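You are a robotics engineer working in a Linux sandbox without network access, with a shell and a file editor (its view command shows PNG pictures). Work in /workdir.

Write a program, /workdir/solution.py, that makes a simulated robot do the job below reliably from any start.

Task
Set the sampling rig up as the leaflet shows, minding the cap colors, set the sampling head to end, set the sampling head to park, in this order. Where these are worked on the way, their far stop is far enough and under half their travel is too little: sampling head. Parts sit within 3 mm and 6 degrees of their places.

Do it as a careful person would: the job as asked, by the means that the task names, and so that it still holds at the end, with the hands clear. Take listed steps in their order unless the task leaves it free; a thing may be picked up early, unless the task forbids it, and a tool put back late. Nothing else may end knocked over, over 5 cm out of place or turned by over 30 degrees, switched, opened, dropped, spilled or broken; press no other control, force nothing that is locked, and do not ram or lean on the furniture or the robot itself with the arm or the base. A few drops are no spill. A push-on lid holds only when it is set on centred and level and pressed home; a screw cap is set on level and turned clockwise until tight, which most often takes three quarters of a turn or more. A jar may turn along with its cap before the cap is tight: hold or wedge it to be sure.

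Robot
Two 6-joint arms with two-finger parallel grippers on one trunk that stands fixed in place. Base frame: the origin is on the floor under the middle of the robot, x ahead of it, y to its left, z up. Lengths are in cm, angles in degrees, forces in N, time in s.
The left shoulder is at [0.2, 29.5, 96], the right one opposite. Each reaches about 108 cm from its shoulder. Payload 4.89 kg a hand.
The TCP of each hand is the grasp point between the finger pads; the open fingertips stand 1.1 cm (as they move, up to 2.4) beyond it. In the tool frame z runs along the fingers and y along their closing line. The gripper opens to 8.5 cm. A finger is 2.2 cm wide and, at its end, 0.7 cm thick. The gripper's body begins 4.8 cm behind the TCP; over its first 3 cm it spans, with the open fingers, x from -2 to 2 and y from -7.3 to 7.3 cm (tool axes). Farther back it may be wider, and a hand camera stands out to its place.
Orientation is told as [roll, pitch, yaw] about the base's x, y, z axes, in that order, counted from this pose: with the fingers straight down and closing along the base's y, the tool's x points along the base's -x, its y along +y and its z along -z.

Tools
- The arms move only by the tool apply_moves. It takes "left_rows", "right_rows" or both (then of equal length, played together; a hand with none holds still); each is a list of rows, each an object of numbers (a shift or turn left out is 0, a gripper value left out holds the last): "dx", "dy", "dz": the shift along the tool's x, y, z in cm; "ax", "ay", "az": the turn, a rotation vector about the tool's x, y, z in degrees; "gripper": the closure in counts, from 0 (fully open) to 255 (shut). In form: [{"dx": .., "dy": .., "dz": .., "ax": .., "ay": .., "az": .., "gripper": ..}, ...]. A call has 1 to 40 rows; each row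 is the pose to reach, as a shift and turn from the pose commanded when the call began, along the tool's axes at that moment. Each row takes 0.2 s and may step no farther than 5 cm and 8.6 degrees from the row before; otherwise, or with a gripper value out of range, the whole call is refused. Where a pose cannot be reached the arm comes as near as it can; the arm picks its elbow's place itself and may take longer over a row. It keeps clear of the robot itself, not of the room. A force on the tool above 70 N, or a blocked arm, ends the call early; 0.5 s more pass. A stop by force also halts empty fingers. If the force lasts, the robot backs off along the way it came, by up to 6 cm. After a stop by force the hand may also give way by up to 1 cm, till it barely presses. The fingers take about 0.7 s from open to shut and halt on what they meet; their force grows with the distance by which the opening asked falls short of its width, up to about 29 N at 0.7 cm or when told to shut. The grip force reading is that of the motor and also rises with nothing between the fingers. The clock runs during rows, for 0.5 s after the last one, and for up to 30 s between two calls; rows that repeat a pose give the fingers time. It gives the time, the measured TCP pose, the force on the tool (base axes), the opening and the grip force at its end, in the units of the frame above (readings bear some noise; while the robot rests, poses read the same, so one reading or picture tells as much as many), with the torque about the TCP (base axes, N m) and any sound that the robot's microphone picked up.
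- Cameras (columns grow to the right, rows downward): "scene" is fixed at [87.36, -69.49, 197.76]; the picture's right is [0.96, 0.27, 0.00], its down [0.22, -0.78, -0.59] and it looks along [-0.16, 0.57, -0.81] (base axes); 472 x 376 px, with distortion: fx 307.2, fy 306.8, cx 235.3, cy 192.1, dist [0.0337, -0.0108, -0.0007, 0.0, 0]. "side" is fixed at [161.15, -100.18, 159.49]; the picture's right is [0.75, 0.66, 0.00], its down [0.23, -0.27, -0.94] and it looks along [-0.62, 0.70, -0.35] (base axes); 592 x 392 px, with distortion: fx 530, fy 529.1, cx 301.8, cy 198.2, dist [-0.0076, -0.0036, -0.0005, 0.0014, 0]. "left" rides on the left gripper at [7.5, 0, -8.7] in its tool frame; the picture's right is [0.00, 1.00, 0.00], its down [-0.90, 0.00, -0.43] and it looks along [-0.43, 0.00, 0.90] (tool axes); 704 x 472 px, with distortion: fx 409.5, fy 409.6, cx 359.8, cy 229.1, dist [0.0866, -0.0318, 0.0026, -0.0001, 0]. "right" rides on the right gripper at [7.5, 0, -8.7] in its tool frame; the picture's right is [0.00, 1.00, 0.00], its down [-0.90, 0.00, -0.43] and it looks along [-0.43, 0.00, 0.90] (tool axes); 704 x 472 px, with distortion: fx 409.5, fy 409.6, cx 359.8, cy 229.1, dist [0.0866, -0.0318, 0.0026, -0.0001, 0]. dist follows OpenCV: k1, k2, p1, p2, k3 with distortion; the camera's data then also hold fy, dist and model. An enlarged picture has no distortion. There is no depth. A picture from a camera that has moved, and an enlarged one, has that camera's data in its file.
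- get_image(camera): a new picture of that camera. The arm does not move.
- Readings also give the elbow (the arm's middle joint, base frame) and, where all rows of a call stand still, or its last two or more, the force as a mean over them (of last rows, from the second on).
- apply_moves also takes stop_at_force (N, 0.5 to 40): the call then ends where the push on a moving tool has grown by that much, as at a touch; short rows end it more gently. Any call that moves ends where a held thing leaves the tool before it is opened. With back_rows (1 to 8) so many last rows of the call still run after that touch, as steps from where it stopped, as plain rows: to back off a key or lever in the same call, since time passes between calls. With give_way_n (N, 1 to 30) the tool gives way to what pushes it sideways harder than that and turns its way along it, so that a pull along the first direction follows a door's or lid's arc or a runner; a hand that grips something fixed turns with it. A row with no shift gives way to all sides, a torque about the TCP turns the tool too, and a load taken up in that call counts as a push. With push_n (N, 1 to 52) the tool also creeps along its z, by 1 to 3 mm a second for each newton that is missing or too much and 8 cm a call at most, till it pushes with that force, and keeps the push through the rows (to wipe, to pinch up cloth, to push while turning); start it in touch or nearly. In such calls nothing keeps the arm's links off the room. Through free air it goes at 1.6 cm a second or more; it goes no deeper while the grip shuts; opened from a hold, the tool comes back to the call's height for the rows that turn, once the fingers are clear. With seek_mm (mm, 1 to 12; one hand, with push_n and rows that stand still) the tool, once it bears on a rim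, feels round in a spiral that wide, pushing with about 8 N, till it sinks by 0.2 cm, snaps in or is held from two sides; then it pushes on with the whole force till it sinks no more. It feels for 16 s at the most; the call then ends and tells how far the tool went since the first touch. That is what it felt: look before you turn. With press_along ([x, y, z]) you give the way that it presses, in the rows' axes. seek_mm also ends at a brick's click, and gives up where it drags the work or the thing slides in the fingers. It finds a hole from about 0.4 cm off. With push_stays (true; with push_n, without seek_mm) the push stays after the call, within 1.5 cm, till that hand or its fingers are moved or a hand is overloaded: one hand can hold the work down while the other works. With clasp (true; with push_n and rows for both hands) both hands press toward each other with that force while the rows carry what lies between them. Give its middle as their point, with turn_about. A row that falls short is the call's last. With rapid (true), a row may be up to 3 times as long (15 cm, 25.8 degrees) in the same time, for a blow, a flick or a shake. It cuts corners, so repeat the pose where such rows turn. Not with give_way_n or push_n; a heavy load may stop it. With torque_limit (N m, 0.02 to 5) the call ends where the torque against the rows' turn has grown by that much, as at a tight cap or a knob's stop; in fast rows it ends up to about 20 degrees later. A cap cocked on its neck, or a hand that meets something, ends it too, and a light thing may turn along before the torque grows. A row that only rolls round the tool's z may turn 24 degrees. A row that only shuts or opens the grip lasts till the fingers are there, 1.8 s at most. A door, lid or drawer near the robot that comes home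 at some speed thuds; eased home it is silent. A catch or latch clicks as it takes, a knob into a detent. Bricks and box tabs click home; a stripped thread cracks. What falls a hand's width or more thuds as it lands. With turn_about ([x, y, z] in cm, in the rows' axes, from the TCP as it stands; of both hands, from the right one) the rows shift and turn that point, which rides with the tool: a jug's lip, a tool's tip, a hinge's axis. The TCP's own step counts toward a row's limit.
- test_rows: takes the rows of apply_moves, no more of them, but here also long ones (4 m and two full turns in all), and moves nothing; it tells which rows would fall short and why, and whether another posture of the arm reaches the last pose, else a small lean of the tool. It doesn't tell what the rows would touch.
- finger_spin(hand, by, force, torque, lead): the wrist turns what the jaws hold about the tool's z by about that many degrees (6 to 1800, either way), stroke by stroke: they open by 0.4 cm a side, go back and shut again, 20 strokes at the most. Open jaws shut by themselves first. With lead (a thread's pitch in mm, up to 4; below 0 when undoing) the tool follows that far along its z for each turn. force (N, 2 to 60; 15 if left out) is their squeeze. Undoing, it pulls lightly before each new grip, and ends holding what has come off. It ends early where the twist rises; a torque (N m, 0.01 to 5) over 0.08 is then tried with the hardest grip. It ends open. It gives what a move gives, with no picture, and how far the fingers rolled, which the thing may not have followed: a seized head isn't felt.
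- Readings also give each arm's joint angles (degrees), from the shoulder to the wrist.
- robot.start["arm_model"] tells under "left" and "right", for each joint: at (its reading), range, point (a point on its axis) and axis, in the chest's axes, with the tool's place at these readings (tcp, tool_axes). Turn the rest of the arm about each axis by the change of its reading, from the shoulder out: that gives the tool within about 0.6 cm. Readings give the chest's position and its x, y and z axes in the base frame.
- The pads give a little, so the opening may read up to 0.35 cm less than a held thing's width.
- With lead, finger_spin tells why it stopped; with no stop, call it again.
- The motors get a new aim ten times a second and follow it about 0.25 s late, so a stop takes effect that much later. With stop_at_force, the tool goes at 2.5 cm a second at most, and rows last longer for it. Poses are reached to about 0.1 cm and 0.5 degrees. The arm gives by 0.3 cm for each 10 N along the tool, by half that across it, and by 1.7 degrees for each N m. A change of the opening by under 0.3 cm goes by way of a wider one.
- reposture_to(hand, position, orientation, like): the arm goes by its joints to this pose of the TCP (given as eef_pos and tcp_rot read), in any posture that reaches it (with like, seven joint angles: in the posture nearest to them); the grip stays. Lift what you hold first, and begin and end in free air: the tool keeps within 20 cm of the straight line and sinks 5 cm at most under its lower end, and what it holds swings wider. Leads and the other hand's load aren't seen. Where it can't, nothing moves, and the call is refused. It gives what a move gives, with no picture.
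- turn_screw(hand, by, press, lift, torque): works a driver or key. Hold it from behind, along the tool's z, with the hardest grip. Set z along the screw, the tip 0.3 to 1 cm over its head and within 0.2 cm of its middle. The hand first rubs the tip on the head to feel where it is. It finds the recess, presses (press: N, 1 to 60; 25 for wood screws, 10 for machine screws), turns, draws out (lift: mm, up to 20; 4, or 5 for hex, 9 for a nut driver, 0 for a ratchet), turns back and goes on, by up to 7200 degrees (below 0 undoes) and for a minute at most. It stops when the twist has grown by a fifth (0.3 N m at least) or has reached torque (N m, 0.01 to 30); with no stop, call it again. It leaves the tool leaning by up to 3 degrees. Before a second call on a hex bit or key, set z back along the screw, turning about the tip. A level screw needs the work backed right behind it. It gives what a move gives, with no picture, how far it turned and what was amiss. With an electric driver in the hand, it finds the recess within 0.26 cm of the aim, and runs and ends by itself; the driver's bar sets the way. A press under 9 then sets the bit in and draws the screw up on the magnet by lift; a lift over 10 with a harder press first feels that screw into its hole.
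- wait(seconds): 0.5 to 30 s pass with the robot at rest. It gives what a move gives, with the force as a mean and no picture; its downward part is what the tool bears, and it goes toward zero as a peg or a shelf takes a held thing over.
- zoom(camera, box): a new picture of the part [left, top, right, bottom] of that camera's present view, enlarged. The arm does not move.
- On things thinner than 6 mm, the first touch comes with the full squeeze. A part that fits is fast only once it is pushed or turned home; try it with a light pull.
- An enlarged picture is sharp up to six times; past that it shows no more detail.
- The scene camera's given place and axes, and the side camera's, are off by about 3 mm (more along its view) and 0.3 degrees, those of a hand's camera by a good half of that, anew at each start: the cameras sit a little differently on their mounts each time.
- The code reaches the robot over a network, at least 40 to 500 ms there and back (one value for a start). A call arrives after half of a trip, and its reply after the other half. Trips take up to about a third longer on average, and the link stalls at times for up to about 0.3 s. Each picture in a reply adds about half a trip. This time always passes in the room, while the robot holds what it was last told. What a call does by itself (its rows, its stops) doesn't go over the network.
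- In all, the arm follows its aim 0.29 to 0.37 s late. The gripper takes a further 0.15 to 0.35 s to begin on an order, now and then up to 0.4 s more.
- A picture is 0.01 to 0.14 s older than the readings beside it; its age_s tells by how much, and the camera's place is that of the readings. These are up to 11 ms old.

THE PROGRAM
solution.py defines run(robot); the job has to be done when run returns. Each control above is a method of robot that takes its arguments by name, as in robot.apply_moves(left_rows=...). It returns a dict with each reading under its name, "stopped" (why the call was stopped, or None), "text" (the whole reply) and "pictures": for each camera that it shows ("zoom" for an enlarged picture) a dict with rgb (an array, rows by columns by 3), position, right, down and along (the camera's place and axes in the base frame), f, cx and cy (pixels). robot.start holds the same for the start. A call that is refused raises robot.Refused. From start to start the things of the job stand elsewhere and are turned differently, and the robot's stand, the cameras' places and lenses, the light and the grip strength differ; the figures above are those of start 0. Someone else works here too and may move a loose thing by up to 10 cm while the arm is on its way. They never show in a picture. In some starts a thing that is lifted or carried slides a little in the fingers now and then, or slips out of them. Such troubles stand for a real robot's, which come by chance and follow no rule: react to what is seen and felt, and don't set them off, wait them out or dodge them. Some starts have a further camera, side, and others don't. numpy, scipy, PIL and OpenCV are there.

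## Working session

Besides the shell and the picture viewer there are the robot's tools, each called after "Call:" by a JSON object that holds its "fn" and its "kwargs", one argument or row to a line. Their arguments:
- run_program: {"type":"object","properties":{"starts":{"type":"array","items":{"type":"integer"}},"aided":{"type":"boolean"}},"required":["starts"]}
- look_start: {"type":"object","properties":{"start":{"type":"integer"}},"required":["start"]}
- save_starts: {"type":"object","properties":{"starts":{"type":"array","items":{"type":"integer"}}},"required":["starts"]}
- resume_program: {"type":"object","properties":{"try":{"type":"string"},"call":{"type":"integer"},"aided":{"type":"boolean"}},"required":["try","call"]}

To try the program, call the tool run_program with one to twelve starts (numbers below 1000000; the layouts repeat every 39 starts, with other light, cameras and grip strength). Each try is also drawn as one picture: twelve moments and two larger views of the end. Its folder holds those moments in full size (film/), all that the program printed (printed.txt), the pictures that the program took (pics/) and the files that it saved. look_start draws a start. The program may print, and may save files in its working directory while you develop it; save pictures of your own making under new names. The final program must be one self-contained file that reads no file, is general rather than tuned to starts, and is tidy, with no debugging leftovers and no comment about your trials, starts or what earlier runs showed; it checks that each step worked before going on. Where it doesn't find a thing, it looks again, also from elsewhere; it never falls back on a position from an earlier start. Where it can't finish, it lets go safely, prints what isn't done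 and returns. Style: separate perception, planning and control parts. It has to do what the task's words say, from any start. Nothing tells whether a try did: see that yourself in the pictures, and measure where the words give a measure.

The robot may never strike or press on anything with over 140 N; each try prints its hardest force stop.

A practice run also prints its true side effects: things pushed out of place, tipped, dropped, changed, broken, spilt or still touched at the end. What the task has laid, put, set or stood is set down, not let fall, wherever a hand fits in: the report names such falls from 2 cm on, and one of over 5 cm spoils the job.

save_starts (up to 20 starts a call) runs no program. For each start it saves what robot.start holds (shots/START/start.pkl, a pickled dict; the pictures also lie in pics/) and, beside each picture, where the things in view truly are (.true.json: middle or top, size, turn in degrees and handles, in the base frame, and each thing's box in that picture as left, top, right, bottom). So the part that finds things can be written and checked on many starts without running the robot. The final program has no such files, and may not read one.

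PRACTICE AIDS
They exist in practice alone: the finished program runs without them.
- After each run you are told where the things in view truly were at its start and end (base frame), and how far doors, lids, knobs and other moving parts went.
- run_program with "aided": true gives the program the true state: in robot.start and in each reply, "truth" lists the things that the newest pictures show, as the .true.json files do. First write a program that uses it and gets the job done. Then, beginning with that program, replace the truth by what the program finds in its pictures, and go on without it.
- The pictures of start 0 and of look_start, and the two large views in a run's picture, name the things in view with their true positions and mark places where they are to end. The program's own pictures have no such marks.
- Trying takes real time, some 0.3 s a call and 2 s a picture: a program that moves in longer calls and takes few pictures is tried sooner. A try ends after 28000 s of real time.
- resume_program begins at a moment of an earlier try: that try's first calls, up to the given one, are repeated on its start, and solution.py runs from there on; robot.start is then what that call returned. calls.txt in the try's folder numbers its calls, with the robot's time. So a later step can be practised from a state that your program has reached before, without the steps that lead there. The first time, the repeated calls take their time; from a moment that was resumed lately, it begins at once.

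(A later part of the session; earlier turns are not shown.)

```bash
cd /workdir; ls; ls src dev runs; wc -l src/*; cat src/a_geometry.py src/b_shapes.py
```

```text
dev
pics
runs
shots
solution.py
src
start0
v
dev:
fitstage.py
lib0.py
ov.py
plot.py
rect.py
show.py
t1.py
t2.py

runs:
003_start0
004_start0
005_start0
006_start17
006_start22

src:
a_geometry.py
b_shapes.py
c_views.py
f_routes.py
h_arm.py
  168 src/a_geometry.py
  173 src/b_shapes.py
  118 src/c_views.py
  140 src/f_routes.py
   86 src/h_arm.py
  685 total
import base64
import itertools
import zlib
from dataclasses import dataclass, field

import cv2
import numpy as np
from scipy import ndimage, optimize
from scipy.spatial.transform import Rotation, Slerp

# =====================================================================================
# Geometry (cm, degrees; a pose is a 4 x 4 matrix)
# =====================================================================================

UP = np.array([0.0, 0.0, 1.0])
TOOL_DOWN = np.diag([-1.0, 1.0, -1.0])
OTHER = {"left": "right", "right": "left"}


def unit(v):
    v = np.asarray(v, float)
    return v / np.maximum(np.linalg.norm(v, axis=-1, keepdims=True), 1e-12)


def dot(a, b):
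    return np.sum(a * b, axis=-1)


def turn(rotvec):
    return Rotation.from_rotvec(np.array(rotvec, float), degrees=True).as_matrix()


def turn_of(R):
    return Rotation.from_matrix(np.array(R, float)).as_rotvec(degrees=True)


def heading(azimuth):
    a = np.radians(azimuth)
    return np.stack([np.cos(a), np.sin(a), 0 * a], axis=-1)


def azimuth_of(v):
    return np.degrees(np.arctan2(v[..., 1], v[..., 0]))


def angle_between(a, b):
    return np.degrees(np.arccos(np.clip(dot(unit(a), unit(b)), -1, 1)))


def pose(p=(0, 0, 0), R=None):
    p, R = np.asarray(p, float), np.eye(3) if R is None else np.asarray(R, float)
    T = np.zeros(np.broadcast_shapes(p.shape[:-1], R.shape[:-2]) + (4, 4))
    T[..., :3, :3], T[..., :3, 3], T[..., 3, 3] = R, p, 1.0
    return T


def inverse(T):
    Rt = np.swapaxes(T[..., :3, :3], -1, -2)
    return pose(-(Rt @ T[..., :3, 3:])[..., 0], Rt)


def apply(T, points):
    """Points (n, 3) or one point, carried by a pose or by each of many poses."""
    points = np.asarray(points, float)
    if points.ndim == 1:
        return T[..., :3, :3] @ points + T[..., :3, 3]
    return points @ np.swapaxes(T[..., :3, :3], -1, -2) + T[..., None, :3, 3]


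def shifted(T, by):
    return pose(T[..., :3, 3] + by, T[..., :3, :3])


def nudged(T, step):
    """The pose shifted by step[:3] and turned by step[3:], both in its own axes."""
    return T @ pose(step[:3], turn(step[3:]))


def frame_along(p, z, x_hint=(1.0, 0.0, 0.0)):
    z = unit(z)
    y = np.cross(z, x_hint)
    y = unit(y if np.linalg.norm(y) > 1e-3 else np.cross(z, [0.0, 1.0, 0.0]))
    return pose(p, np.stack([np.cross(y, z), y, z], axis=-1))


def signed_angle(a, b, axis):
    return np.degrees(np.arctan2(dot(np.cross(a, b), axis), dot(a, b) - dot(a, axis) * dot(b, axis)))


def wrap(angle, middle=0.0):
    return (angle - middle + 180.0) % 360.0 - 180.0 + middle


class Kinematics:
    """Closed-form kinematics of one arm, in the elbow and wrist posture that it starts in."""

    def __init__(self, start, side):
        model = start["arm_model"][side]
        joints = [i for i, (low, high) in enumerate(model["range"]) if high > low]
        chest = pose(start["chest position"], np.array(start["chest axes"], float).T)
        points = apply(chest, np.array(model["point"], float)[joints])
        axes = unit(np.array(model["axis"], float)[joints] @ chest[:3, :3].T)
        tool = chest @ pose(model["tcp"], np.array(model["tool_axes"], float).T)
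        self.joints = joints
        self.at = np.array(model["at"], float)[joints]
        self.range = np.array(model["range"], float)[joints]
        self.base = np.array([points[0, 0], points[0, 1], points[1, 2]])
        self.hand = dot(tool[:3, 3] - points[4], tool[:3, 2])
        wrist = tool[:3, 3] - self.hand * tool[:3, 2]
        across = np.cross(UP, unit(np.cross(axes[1], UP)))
        across *= np.sign(dot(np.cross(across, UP), wrist - self.base))
        self.offset = dot(wrist - self.base, across)
        self.link_offsets = dot(points[1:4] - self.base, across)
        flat = points[1:4] - np.outer(self.link_offsets, across)
        self.upper, self.fore = np.linalg.norm(np.diff(flat, axis=0), axis=1)
        stub = np.cross(tool[:3, 2], across)
        self.stub = dot(wrist - flat[2], unit(stub))
        self.signs = np.sign([axes[0, 2], *dot(axes[1:4], across), dot(axes[4], stub), dot(axes[5], tool[:3, 2])])
        self.zero = self._solve(tool)[0]

    def _solve(self, T):
        z = T[..., :3, 2]
        wrist = T[..., :3, 3] - self.hand * z
        d = wrist - self.base
        pan = azimuth_of(d) - np.degrees(np.arcsin(np.clip(self.offset / np.hypot(d[..., 0], d[..., 1]), -1, 1)))
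        out, across = heading(pan), heading(pan + 90)
        stub = unit(np.cross(z, across))
        knuckle = wrist - self.stub * stub
        r, h = dot(knuckle - self.base, out), knuckle[..., 2] - self.base[2]
        span = np.hypot(r, h)
        bend = np.arccos(np.clip((span**2 - self.upper**2 - self.fore**2) / (2 * self.upper * self.fore), -1, 1))
        lift = np.arctan2(r, h) - np.arctan2(self.fore * np.sin(bend), self.upper + self.fore * np.cos(bend))
        pitch = signed_angle(UP, stub, across) - np.degrees(lift + bend)
        raw = np.stack([pan, np.degrees(lift), np.degrees(bend), pitch,
                        signed_angle(across, z, stub), signed_angle(stub, T[..., :3, 0], z)], axis=-1)
        elbow = self.base + self.upper * (np.sin(lift)[..., None] * out + np.cos(lift)[..., None] * UP)
        forearm_end = knuckle - (self.offset - self.link_offsets[2]) * across
        chain = np.stack([self.base + self.link_offsets[0] * across, elbow + self.link_offsets[0] * across,
                          elbow + self.link_offsets[2] * across, forearm_end, knuckle, wrist,
                          T[..., :3, 3] - 14.0 * z], axis=-2)
        return raw, chain, np.minimum(self.upper + self.fore - span - 0.7, np.hypot(d[..., 0], d[..., 1]) - 24)

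    def solve(self, T):
        """Joint angles, points along the links, and the room left to the arm's limits (< 0: out of reach)."""
        raw, chain, spare = self._solve(T)
        q = wrap(self.at + self.signs * (raw - self.zero), self.range.mean(axis=1))
        to_limit = np.minimum(q - self.range[:, 0], self.range[:, 1] - q)
        to_limit[..., 2] = self.range[2, 1] - q[..., 2]
        to_singular = 90 - np.abs(np.abs(raw[..., 4]) - 90)
        room = np.minimum(spare, np.minimum(to_limit.min(axis=-1) - 4, to_singular - 17) / 4)
        return q, chain, room

    def forward(self, q):
        pan, lift, bend, pitch, swing, roll = np.moveaxis(self.zero + self.signs * (np.asarray(q) - self.at), -1, 0)
        out, across = heading(pan), heading(pan + 90)

        def slope(angle):
            return np.sin(np.radians(angle))[..., None] * out + np.cos(np.radians(angle))[..., None] * UP

        def swung(v, axis, angle):
            return np.cos(np.radians(angle))[..., None] * v + np.sin(np.radians(angle))[..., None] * np.cross(axis, v)

        stub = slope(lift + bend + pitch)
        z = swung(across, stub, swing)
        x = swung(stub, z, roll)
        p = (self.base + self.offset * across + self.upper * slope(lift) + self.fore * slope(lift + bend)
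             + self.stub * stub + self.hand * z)
        return pose(p, np.stack([x, np.cross(z, x), z], axis=-1))
from a_geometry import *  # build: drop

# =====================================================================================
# Shapes of the hand, the rig and the parts
# =====================================================================================


@dataclass
class Solid:
    """A box or an upright cylinder, with its half sizes, about the origin of pose T."""
    name: str
    T: np.ndarray
    half: np.ndarray
    round: bool = False

    def carried(self, T, name=None):
        return Solid(name or self.name, T @ self.T, self.half, self.round)

    def distance(self, points):
        q = np.abs((points - self.T[:3, 3]) @ self.T[:3, :3])
        if self.round:
            q = np.stack([np.hypot(q[..., 0], q[..., 1]) - self.half[0], q[..., 2] - self.half[2]], axis=-1)
        else:
            q = q - self.half
        return np.linalg.norm(np.maximum(q, 0), axis=-1) + np.minimum(q.max(axis=-1), 0)

    def corners(self):
        """Points whose convex hull is the solid."""
        if self.round:
            return apply(self.T, np.vstack([circle(self.half[0], z) for z in (-self.half[2], self.half[2])]))
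        return apply(self.T, np.array(list(itertools.product(*zip(-self.half, self.half)))))


def circle(radius, z, centre=(0.0, 0.0), count=32):
    return heading(np.arange(count) * 360.0 / count) * radius + [centre[0], centre[1], z]


def box(name, x, y, z):
    spans = np.array([x, y, z], float)
    return Solid(name, pose(spans.mean(axis=1)), np.ptp(spans, axis=1) / 2)


def cylinder(name, radius, z, centre=(0.0, 0.0)):
    return Solid(name, pose([*centre, np.mean(z)]), np.array([radius, radius, np.ptp(z) / 2]), True)


# --- The hand, in tool axes ---

FULL_GAP = 8.5
CAMERA_MOUNT = pose([7.5, 0.0, -8.73], turn([0, -25.45, 0]) @ turn([0, 0, 90]))


def fingertip(gap):
    """How far the fingertips stand beyond the TCP at this opening."""
    return np.sqrt(5.75**2 - (gap / 2 - 0.57) ** 2) - 3.3


def beads(start, end, radius, spacing):
    count = int(np.ceil(np.linalg.norm(np.subtract(end, start)) / spacing)) + 1
    return np.column_stack([np.linspace(start, end, count), np.full(count, radius)])


def lattice(x, y, z, radius=0.0):
    return np.array([(*p, radius) for p in itertools.product(x, y, z)])


def finger_balls(gap):
    """Both fingers with their links, as rows of x, y, z, radius."""
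    h, tip = gap / 2, fingertip(gap)
    crank = np.radians(46 * (1 - gap / FULL_GAP))
    knuckle = (3.06 + 3.15 * np.cos(crank) + 0.61 * np.sin(crank), -8.35 + 3.15 * np.sin(crank) - 0.61 * np.cos(crank))
    one = np.vstack(
        [lattice(np.linspace(-1.1, 1.1, 5), [h, h + 0.72], tip - np.array([0, 0.6, 1.2, 2.0, 2.9, 3.75])),
         lattice([-0.8, 0, 0.8], [h + 1.4], tip - np.array([0.6, 1.3, 2.1, 2.9, 3.6])),
         lattice([-0.8, 0, 0.8], [h + 0.9, h + 1.8], [tip - 4.4], 0.65)]
        + [beads((x, h + 2.75, tip - 5.0), (x, *knuckle), 0.68, 0.9) for x in (-0.5, 0.5)]
        + [beads((x, h + 0.9, tip - 5.2), (x, 1.3, -7.7), 0.65, 1.0) for x in (-1.35, 1.35)])
    return np.vstack([one, one * [1, -1, 1, 1]])


HAND_BODY = np.vstack([
    beads((0, -0.8, -6.7), (0, 0.8, -6.7), 2.0, 0.8), beads((0, -2.6, -8.5), (0, 2.6, -8.5), 2.0, 1.3),
    np.column_stack([circle(3.0, -10.7, count=12), np.full(12, 0.9)]), beads((0, 0, -12.3), (0, 0, -19), 4.0, 2.3),
    lattice([-4.9, -3.7], [-1.0, 1.0], [-8.9, -10.3, -11.7], 0.9),
    beads((3.7, 0, -12.5), (7, 0, -11), 0.8, 1.2), lattice([8.15], [-0.5, 0.5], [-10.1], 2.2)])
LINK_RADII = (7.0, 6.5, 5.8, 5.5, 5.5, 4.5)


def hand_balls(gap):
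    return np.vstack([finger_balls(gap), HAND_BODY])


def link_balls(chain):
    """Balls along the arm's links, for the chains of Kinematics.solve."""
    out = []
    for k, (radius, count) in enumerate(zip(LINK_RADII, (8, 3, 9, 4, 4, 3))):
        share = np.linspace(0.15 if k == 0 else 0, 1.3 if k in (3, 4) else 1, count)[:, None]
        centres = chain[..., k, None, :] * (1 - share) + chain[..., k + 1, None, :] * share
        out.append(np.concatenate([centres, np.full(centres.shape[:-1] + (1,), radius)], axis=-1))
    return np.concatenate(out, axis=-2)


ROBOT_SOLIDS = [cylinder("robot", 4, (70, 150), (-3, 0)), box("robot", (-12, 8), (-14, 14), (148, 170)),
                box("robot", (-12, 17), (-54, 54), (60, 81))]

# --- The stage: origin in the middle of the plate's top, x toward the gantry, y toward PARK ---

PLATE_HEIGHT = 1.3
BLOCK_SEAT = (-4.0, -11.8)
CUP_SEATS = {"wash": (-4.0, 5.0), "waste": (-4.0, 0.2)}
LABELS = {"park": (3.5, 16.2), "end": (3.5, -16.2)}
RING_RADIUS, RING_HEIGHT, STOP_HEIGHT = 2.05, 0.95, 0.88
RINGS = [cylinder("ring", RING_RADIUS, (0, RING_HEIGHT), seat) for seat in CUP_SEATS.values()]
STOPS = [solid.carried(pose([*BLOCK_SEAT, 0], turn([0, 0, half_turn])))
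         for half_turn in (0, 180)
         for solid in (box("stop", (2.07, 2.75), (5.2, 6.8), (0, STOP_HEIGHT)),
                       box("stop", (2.07, 2.75), (-6.8, -5.2), (0, STOP_HEIGHT)),
                       box("stop", (-1.2, 1.2), (7.57, 8.25), (0, STOP_HEIGHT)))]
PLATE = box("plate", (-10, 10), (-23, 23), (-PLATE_HEIGHT, 0))
GANTRY = [box("gantry", (6.6, 9.1), (-22.5, 22.5), (13.6, 16.2))] + [
    solid for s in (-1, 1) for solid in (box("gantry", (7, 9.1), (20.4 * s, 22.6 * s), (0, 16.2)),
                                         box("gantry", (5.2, 10), (19.8 * s, 23 * s), (0, 0.7)))]

# --- The head: origin in the middle of its top, axes as the stage's ---

HEAD_PARK, HEAD_TRAVEL, HEAD_HEIGHT = 16.2, 32.4, 16.1
HEAD_BODY = box("head", (-5.45, 5.0), (-4.7, 4.7), (-3.0, 0))
KNOB = cylinder("knob", 1.0, (1.4, 3.7), (8.0, 0))
HEAD_SOLIDS = [HEAD_BODY, box("head", (5.0, 10.5), (-2.9, 2.9), (-2.6, 0.6)), KNOB]
POCKETS = ((1.25, 2.8), (1.25, -2.8))
POCKET_DEPTH = 2.5
SYRINGE_HOLE = (-4.0, 0.0)

# --- The parts board: origin under its middle on the bench, y toward the stage ---

BOARD = box("board", (-10, 10), (-11.5, 11.5), (0, 0.6))
SLEEVE = cylinder("sleeve", 1.1, (0.6, 10.6), (6.6, -8.8))
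BOARD_RACKS = [box("rack", (-3.05, 0), (-6.6, 10.8), (0.6, 1.9)), box("rack", (4.45, 8.7), (1.25, 10.7), (0.6, 2.0)),
               cylinder("rack", 1.95, (0.6, 1.2), (6.6, -2.4)), cylinder("rack", 1.95, (0.6, 1.2), (-6.6, -8.9))]
BENCH = [box("bench", (-15, 90), (-40, 125), (-30, 0)), box("apparatus", (22, 90), (5, 125), (0, 14)),
         box("apparatus", (27, 90), (55, 125), (0, 120))]

# --- The leaflet: origin in the middle of its foot, x up the page, y to its left, z out of it ---

LEAFLET_BY_BOARD = pose([-6.8, 83.2, 0], turn([0, -60, 0]))
LEAFLET_SOLIDS = [box("leaflet", (0, 30.6), (-21.2, 21.2), (-0.6, 0)),
                  box("leaflet", (0, 26), (-21.2, 21.2), (-12, 0))]


# --- The parts: origin in the middle of the foot, z up ---


@dataclass
class Kind:
    """sections: the convex pieces of the part, each named by the class that it has in the label maps."""
    name: str
    height: float
    width: float
    sections: list


CAP_COLOURS = ("red", "yellow", "green", "blue", "white")
WELL_PITCH, WELL_DEPTH = 2.9, 2.0
WELLS = [(0.0, WELL_PITCH * k) for k in (2, 1, 0, -1, -2)]
KINDS = {kind.name: kind for kind in (
    [Kind(f"{colour} vial", 4.7, 1.5, [cylinder("vial body", 0.72, (0, 3.6)), cylinder(f"{colour} cap", 0.73, (3.6, 4.7))])
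     for colour in CAP_COLOURS]
    + [Kind(f"{colour} cup", 4.2, 3.2, [cylinder(f"{colour} cup", 1.6, (0, 4.2))]) for colour in ("cream", "orange")]
    + [Kind("rinse vial", 6.2, 2.8, [cylinder("rinse body", 1.38, (0, 4.9)), cylinder("black cap", 1.38, (4.9, 6.2))]),
       Kind("block", 2.6, 4.0, [box("block", (-2, 2), (-7.5, 7.5), (0, 2.6))]),
       Kind("syringe", 12.7, 2.2, [cylinder("needle", 0.1, (0, 3.7)), cylinder("barrel", 0.5, (3.7, 9.8)),
                                   cylinder("hub", 1.1, (9.8, 11.4)), cylinder("plunger", 0.6, (12.4, 12.7))])])}
HUB_HEIGHT = 9.8
```

```bash
cd /workdir; cat src/c_views.py src/f_routes.py src/h_arm.py
```

```text
from b_shapes import *  # build: drop

# =====================================================================================
# Perception: pictures, and fitting solids to their outlines
# =====================================================================================


class View:
    """An undistorted picture with the pose of its camera (x right, y down, z along)."""

    def __init__(self, picture, camera=None):
        self.camera = camera
        self.f, self.centre = float(picture["f"]), np.array([picture["cx"], picture["cy"]], float) - 0.5
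        self.rgb = np.ascontiguousarray(picture["rgb"])
        if np.any(picture.get("dist", 0)):
            def matrix(fy):
                return np.array([[self.f, 0, self.centre[0]], [0, fy, self.centre[1]], [0, 0, 1]])
            maps = cv2.initUndistortRectifyMap(matrix(picture.get("fy", self.f)), np.array(picture["dist"], float), None,
                                               matrix(self.f), self.rgb.shape[1::-1], cv2.CV_32FC1)
            self.rgb = cv2.remap(self.rgb, *maps, cv2.INTER_CUBIC, borderMode=cv2.BORDER_REPLICATE)
        axes = np.stack([picture["right"], picture["down"], picture["along"]], axis=1)
        self.reported = pose(picture["position"], Rotation.from_matrix(axes).as_matrix())
        self.T = self.reported
        self.size = np.array(self.rgb.shape[1::-1])

    @property
    def eye(self):
        return self.T[:3, 3]

    def project(self, points, T=None):
        T = self.T if T is None else T
        local = (np.asarray(points, float) - T[:3, 3]) @ T[:3, :3]
        return self.centre + self.f * local[..., :2] / np.maximum(local[..., 2:], 0.5)

    def rays(self, uv):
        xy = (np.asarray(uv, float) - self.centre) / self.f
        return unit(np.concatenate([xy, np.ones_like(xy[..., :1])], axis=-1) @ self.T[:3, :3].T)

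    def scale_at(self, point):
        """Pixels to the cm."""
        return self.f / max(dot(point - self.eye, self.T[:3, 2]), 0.5)

    def inside(self, uv, margin=2):
        return np.all((uv >= margin) & (uv <= self.size - 1 - margin), axis=-1)

    def rectified(self, T, x, y):
        """The picture laid on the plane z = 0 of pose T, on the grid x (rows) by y (columns), and where it is seen."""
        grid = np.stack(np.broadcast_arrays(x[:, None], y[None, :], 0.0), axis=-1)
        uv = self.project(grid @ T[:3, :3].T + T[:3, 3]).astype(np.float32)
        return cv2.remap(self.rgb, uv[..., 0], uv[..., 1], cv2.INTER_LINEAR), self.inside(uv)


def sample(image, uv):
    uv = np.asarray(uv, float)
    return ndimage.map_coordinates(image, [uv[..., 1], uv[..., 0]], order=1, mode="nearest")


def outline(view, corners, T, spacing=2.5):
    """Points (in the solid's own axes) along the outline of a convex solid, and their outward normals in the picture."""
    uv = view.project(apply(T, corners))
    order = cv2.convexHull(uv.astype(np.float32), clockwise=False, returnPoints=False)[:, 0]
    order = np.append(order, order[0])
    steps = np.diff(uv[order], axis=0)
    run = np.concatenate([[0.0], np.cumsum(np.linalg.norm(steps, axis=1))])
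    at = (np.arange(np.clip(int(run[-1] / spacing), 8, 160)) + 0.5)
    at *= run[-1] / len(at)
    side = np.clip(np.searchsorted(run, at) - 1, 0, len(steps) - 1)
    share = ((at - run[side]) / np.maximum(np.diff(run)[side], 1e-9))[:, None]
    points = corners[order[side]] * (1 - share) + corners[order[side + 1]] * share
    return points, unit(steps[side][:, ::-1] * [1, -1])


def find_edges(image, uv, normals, reach):
    """Where the image falls most steeply going outward: the offset (pixels) and the height of that step."""
    along = np.arange(-np.ceil(reach) - 2, np.ceil(reach) + 2.1, 0.5)
    profile = sample(image, uv[:, None] + along[:, None] * normals[:, None])
    fall = -ndimage.gaussian_filter1d(profile, 1.6, axis=1, order=1)
    nearness = np.exp(-0.5 * (along / (1.5 * reach)) ** 2)
    best = 4 + np.argmax((fall * nearness)[:, 4:-4], axis=1)
    rows = np.arange(len(uv))
    before, peak, after = (fall[rows, best + k] for k in (-1, 0, 1))
    fraction = np.clip(0.5 * (before - after) / np.minimum(before - 2 * peak + after, -1e-9), -1, 1)
    return along[best] + 0.5 * fraction, profile[rows, best - 4] - profile[rows, best + 4]


@dataclass
class Marks:
    """Outline points of a solid, with the lines in one picture on which they were found."""
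    view: View
    points: np.ndarray
    normals: np.ndarray
    found: np.ndarray
    sought: int

    def misfit(self, T, camera=None):
        return dot(self.view.project(apply(T, self.points), camera) - self.found, self.normals)


def mark_edges(view, image, points, normals, T, reach, least_step):
    uv = view.project(apply(T, points))
    offset, step = find_edges(image, uv, normals, reach)
    seen = view.inside(uv, reach + 2)
    keep = seen & (step > least_step)
    return Marks(view, points[keep], normals[keep], (uv + offset[:, None] * normals)[keep], int(seen.sum()))


def robust_solve(misfit, count, prior, width=1.0):
    """Least squares that sets outliers aside. prior(x) gives further residuals that are always believed."""
    x = np.zeros(count)
    for _ in range(6):
        r, p = misfit(x), prior(x)
        columns = [x + 1e-3 * e for e in np.eye(count)]
        J = np.stack([misfit(c) - r for c in columns], axis=1) / 1e-3
        P = np.stack([prior(c) - p for c in columns], axis=1) / 1e-3
        w = 1 / (1 + (r / width) ** 2)
        information = J.T @ (w[:, None] * J) + P.T @ P + 1e-6 * np.eye(count)
        x = x - np.linalg.solve(information, J.T @ (w * r) + P.T @ p)
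    return x, information
from c_views import *  # build: drop

# =====================================================================================
# Planning: free space, routes and viewpoints
# =====================================================================================


def carry_balls(T, balls):
    centres = apply(T, balls[:, :3])
    return np.concatenate([centres, np.broadcast_to(balls[:, 3:], centres.shape[:-1] + (1,))], axis=-1)


def clearance(balls, solids, far=6.0):
    """For each set of balls (..., n, 4): its least distance from the solids, or far if that is more."""
    shape, balls = balls.shape[:-2], balls.reshape(-1, *balls.shape[-2:])
    least = np.full(len(balls), far)
    if not len(balls):
        return least.reshape(shape)
    for start in range(0, balls.shape[1], 24):
        centres, radii = balls[:, start:start + 24, :3], balls[:, start:start + 24, 3]
        middle = centres.mean(axis=1)
        extent = (np.linalg.norm(centres - middle[:, None], axis=-1) + radii).max(axis=1)
        for solid in solids:
            near = np.flatnonzero(solid.distance(middle) - extent < least)
            if len(near):
                least[near] = np.minimum(least[near], (solid.distance(centres[near]) - radii[near]).min(axis=1))
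    return least.reshape(shape)


def line(a, b, step=1.5, turn_step=5.0):
    """Poses along the straight way from a to b, both included."""
    twist = turn_of(b[:3, :3] @ a[:3, :3].T)
    count = int(np.ceil(max(np.linalg.norm(b[:3, 3] - a[:3, 3]) / step, np.linalg.norm(twist) / turn_step, 1)))
    share = np.linspace(0, 1, count + 1)[:, None]
    return pose(a[:3, 3] * (1 - share) + b[:3, 3] * share, turn(share * twist) @ a[:3, :3])


@dataclass
class Space:
    """What one arm has to keep clear of: solids, and the other arm as balls. load: balls of what it holds."""
    kinematics: Kinematics
    solids: list
    other_arm: np.ndarray
    gap: float = FULL_GAP
    load: np.ndarray = field(default_factory=lambda: np.zeros((0, 4)))

    def arm_room(self, T):
        """Room that the arm's links have at tool poses T (< 0: out of reach or too near something)."""
        _, chain, room = self.kinematics.solve(T)
        ok = room > 0
        links = link_balls(chain[ok])
        moving = np.concatenate([links, carry_balls(T[ok], HAND_BODY[-12::3])], axis=-2)
        apart = np.full(len(links), 6.0)
        for ball in self.other_arm:
            gaps = np.linalg.norm(moving[..., :3] - ball[:3], axis=-1) - moving[..., 3] - ball[3]
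            apart = np.minimum(apart, gaps.min(axis=-1, initial=6.0))
        room[ok] = np.minimum(room[ok], np.minimum(clearance(links, self.solids) - 0.7, apart - 3.0))
        return room

    def hand_room(self, T, far=6.0):
        return clearance(carry_balls(T, np.vstack([hand_balls(self.gap), self.load])), self.solids, far)

    def allows(self, path, margin):
        """Whether a path keeps the margin, which may taper to the room there is at its two ends."""
        q = self.kinematics.solve(path)[0]
        arm = self.arm_room(path)
        if np.abs(np.diff(q, axis=0)).max(initial=0) > 30 or arm.min() < min(0.0, arm[0] - 0.2):
            return False
        hand = self.hand_room(path, margin)
        run = np.concatenate([[0], np.cumsum(np.linalg.norm(np.diff(path[:, :3, 3], axis=0), axis=1))])
        taper = np.minimum(hand[0] + 0.2 * np.maximum(run - 5, 0), hand[-1] + 0.2 * np.maximum(run[-1] - run - 5, 0))
        return bool(np.all(hand >= np.minimum(margin, taper - 0.1) - 1e-6))

    def swing(self, a, b):
        """Poses from a to b with all joints moving evenly."""
        qa, qb = self.kinematics.solve(np.stack([a, b]))[0]
        path = self.kinematics.forward(np.linspace(qa, qb, int(np.abs(qb - qa)[:3].sum() / 1.5 + np.abs(qb - qa).max() / 4) + 2))
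        path[0], path[-1] = a, b
        return path

    def ways_out(self, T, height):
        """Poses at least this high to which the tool can rise from T, straight up or drawing back toward the shoulder."""
        rise = max(height - T[2, 3], 0.0)
        inward = unit((self.kinematics.base - T[:3, 3]) * [1, 1, 0])
        for back in (0, 5, 10, 16):
            top = shifted(T, rise * UP + back * inward)
            if self.kinematics.solve(top)[2] > 0:
                knee = shifted(T, min(rise, 3.0) * UP)
                return np.concatenate([line(T, knee), line(knee, top)[1:]]) if back else line(T, top)
        return None

    def route(self, a, b, floor, margin=1.5):
        """A free path between two tool poses, as low as may be; None if there is none."""
        tried = set()
        for height in floor + np.array([0, 9, 12, 16, 21, 26, 31, 37, 44]):
            key = (max(height, a[2, 3]), max(height, b[2, 3]))
            rise, fall = self.ways_out(a, height), self.ways_out(b, height)
            if key in tried or rise is None or fall is None:
                continue
            tried.add(key)
            for middle in (line(rise[-1], fall[-1]), self.swing(rise[-1], fall[-1])):
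                path = np.concatenate([rise, middle[1:], fall[-2::-1]])
                if self.allows(path, margin):
                    return path
        return self.detour(a, b, floor, margin)

    def detour(self, a, b, floor, margin):
        """A free path by way of a pose drawn in toward the shoulder."""
        for height, reach in itertools.product((12, 22, 32, 40), (42, 52, 34)):
            rise, fall = self.ways_out(a, floor + height), self.ways_out(b, floor + height)
            if rise is None or fall is None:
                continue
            legs = [rise]
            for end in (rise[-1], fall[-1]):
                out = unit((end[:3, 3] - self.kinematics.base) * [1, 1, 0])
                drawn_in = pose(self.kinematics.base * [1, 1, 0] + reach * out + (floor + 36) * UP,
                                frame_along((0, 0, 0), -UP, end[:3, 0])[:3, :3])
                legs.append(self.swing(legs[-1][-1], drawn_in)[1:])
            path = np.concatenate(legs + [self.swing(legs[-1][-1], fall[-1])[1:], fall[-2::-1]])
            if self.allows(path, margin):
                return path
        return None


def tool_poses_facing(target, distances, tilts, azimuths, rolls=(0,)):
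    """Tool poses whose camera faces the target, tilted from straight down toward each azimuth."""
    distance, tilt, azimuth, roll = np.array(list(itertools.product(distances, tilts, azimuths, rolls)), float).T
    R = (turn(azimuth[:, None] * UP) @ turn(tilt[:, None] * [0, -1, 0]) @ turn([180, 0, 0]) @ turn([0, 0, -90])
         @ turn(roll[:, None] * UP))
    R = R @ turn([0, 0, 0]) if False else R
    return pose(target - distance[:, None] * R[:, :, 2], R) @ inverse(CAMERA_MOUNT)


def hidden(eyes, points, solids):
    """For each eye, the share of the points that the solids hide."""
    eyes, points = np.atleast_2d(eyes), np.atleast_2d(points)
    toward = unit(eyes[:, None] - points[None])
    steps = np.concatenate([np.arange(0.5, 8, 0.6), np.arange(8, 30, 1.2)])
    probes = points[None, :, None] + toward[:, :, None] * steps[:, None]
    return (clearance(np.concatenate([probes, np.zeros(probes.shape[:-1] + (1,))], axis=-1), solids, 0.2) < 0.1).mean(axis=1)
from f_routes import *  # build: drop

# =====================================================================================
# Control: one arm
# =====================================================================================


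class Trouble(Exception):
    """A step that did not work out."""


class Arm:
    """Moves one hand along given poses and keeps track of where it is."""

    def __init__(self, robot, side):
        self.robot, self.side = robot, side
        self.kinematics = Kinematics(robot.start, side)
        self.mount_error = np.zeros(6)
        self.note(robot.start)
        self.aim = self.T

    def note(self, reply):
        side = self.side
        tilt = Rotation.from_euler("xyz", reply[f"{side}_tcp_rot"], degrees=True).as_matrix()
        self.T = pose(reply[f"{side}_eef_pos"], tilt @ TOOL_DOWN)
        self.gap = reply[f"{side}_finger_gap"]
        self.grip_force = reply[f"{side}_grasp_force"]
        self.force = np.array(reply.get(f"{side}_mean force", reply[f"{side}_wrist_force"]), float)
        self.joints = np.array(reply[f"{side}_joint angles"], float)[self.kinematics.joints]
        self.stopped = reply["stopped"]

    def balls(self):
        return np.vstack([link_balls(self.kinematics.solve(self.T)[1]), carry_balls(self.T, HAND_BODY[-12::3]),
                          carry_balls(self.T, np.array([[0, -4, -5, 4], [0, 4, -5, 4], [0, 0, 0, 5]], float))])

    def command(self, poses, gap=None, **options):
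        """One call of apply_moves through the poses. Tells whether it ran to its end."""
        local = inverse(self.aim) @ np.asarray(poses)
        rows = [dict(zip(("dx", "dy", "dz", "ax", "ay", "az"), map(float, [*T[:3, 3], *turn_of(T[:3, :3])])))
                for T in local]
        if gap is not None:
            rows[0]["gripper"] = int(np.clip(round(255 * (1 - gap / FULL_GAP)), 0, 255))
        self.note(self.robot.apply_moves(**{f"{self.side}_rows": rows}, **options))
        error = inverse(poses[-1]) @ self.T
        step = np.concatenate([error[:3, 3], turn_of(error[:3, :3])])
        astray = np.linalg.norm(step[:3]) > 0.6 or np.linalg.norm(step[3:]) > 2.0
        self.aim = self.T if self.stopped or astray else nudged(poses[-1], 0.3 * step)
        return not (self.stopped or astray)

    def follow(self, path, pace=1.0, gap=None):
        """Runs along a path, easing in and out, and lets the arm settle."""
        path = np.concatenate([self.aim[None], path[1:]])
        turns = Rotation.from_matrix(path[:, :3, :3])
        effort = np.maximum(np.linalg.norm(np.diff(path[:, :3, 3], axis=0), axis=1) / 4.0,
                            np.degrees((turns[1:] * turns[:-1].inv()).magnitude()) / 7.5)
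        run = np.concatenate([[0], np.cumsum(effort + 1e-9)]) / pace
        ramp = np.array([0.25, 0.6])
        strides = np.concatenate([ramp, np.ones(max(int(np.ceil(run[-1] - 2 * ramp.sum())), 0)), ramp[::-1]])
        at = np.minimum(np.cumsum(strides) / strides.sum() * run[-1], run[-1])
        poses = pose(np.column_stack([np.interp(at, run, path[:, k, 3]) for k in range(3)]),
                     Slerp(run, turns)(at).as_matrix())
        poses = np.concatenate([poses, poses[-1:]])
        while len(poses):
            swung = np.linalg.norm(turn_of(self.aim[:3, :3].T @ poses[:, :3, :3]), axis=1) > 160
            count = min(40, int(np.argmax(swung)) if swung.any() else len(poses))
            if not self.command(poses[:count], gap):
                raise Trouble(f"the {self.side} arm was held up on its way ({self.stopped or 'it fell short'})")
            poses, gap = poses[count:], None

    def set_gap(self, gap):
        self.command([self.aim] * 3, gap)

    def picture(self, target=None, width=None):
        """A picture from this hand; with a target, enlarged so that it spans that width (cm) there."""
        if target is None:
            view = View(self.robot.get_image(camera=self.side)["pictures"][self.side], self.side)
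        else:
            whole = View(self.robot.start["pictures"][self.side])
            whole.T = nudged(self.T @ CAMERA_MOUNT, self.mount_error)
            half = whole.size / 2 * np.clip(width * whole.scale_at(target) / whole.size[0], 1 / 6, 0.95)
            middle = np.clip(whole.project(target), half, whole.size - half)
            edges = [int(round(v)) for v in (*(middle - half), *(middle + half))]
            view = View(self.robot.zoom(camera=self.side, box=edges)["pictures"]["zoom"], self.side)
        view.T = nudged(view.reported, self.mount_error)
        view.tool, view.gap = view.reported @ inverse(CAMERA_MOUNT), self.gap
        return view
```

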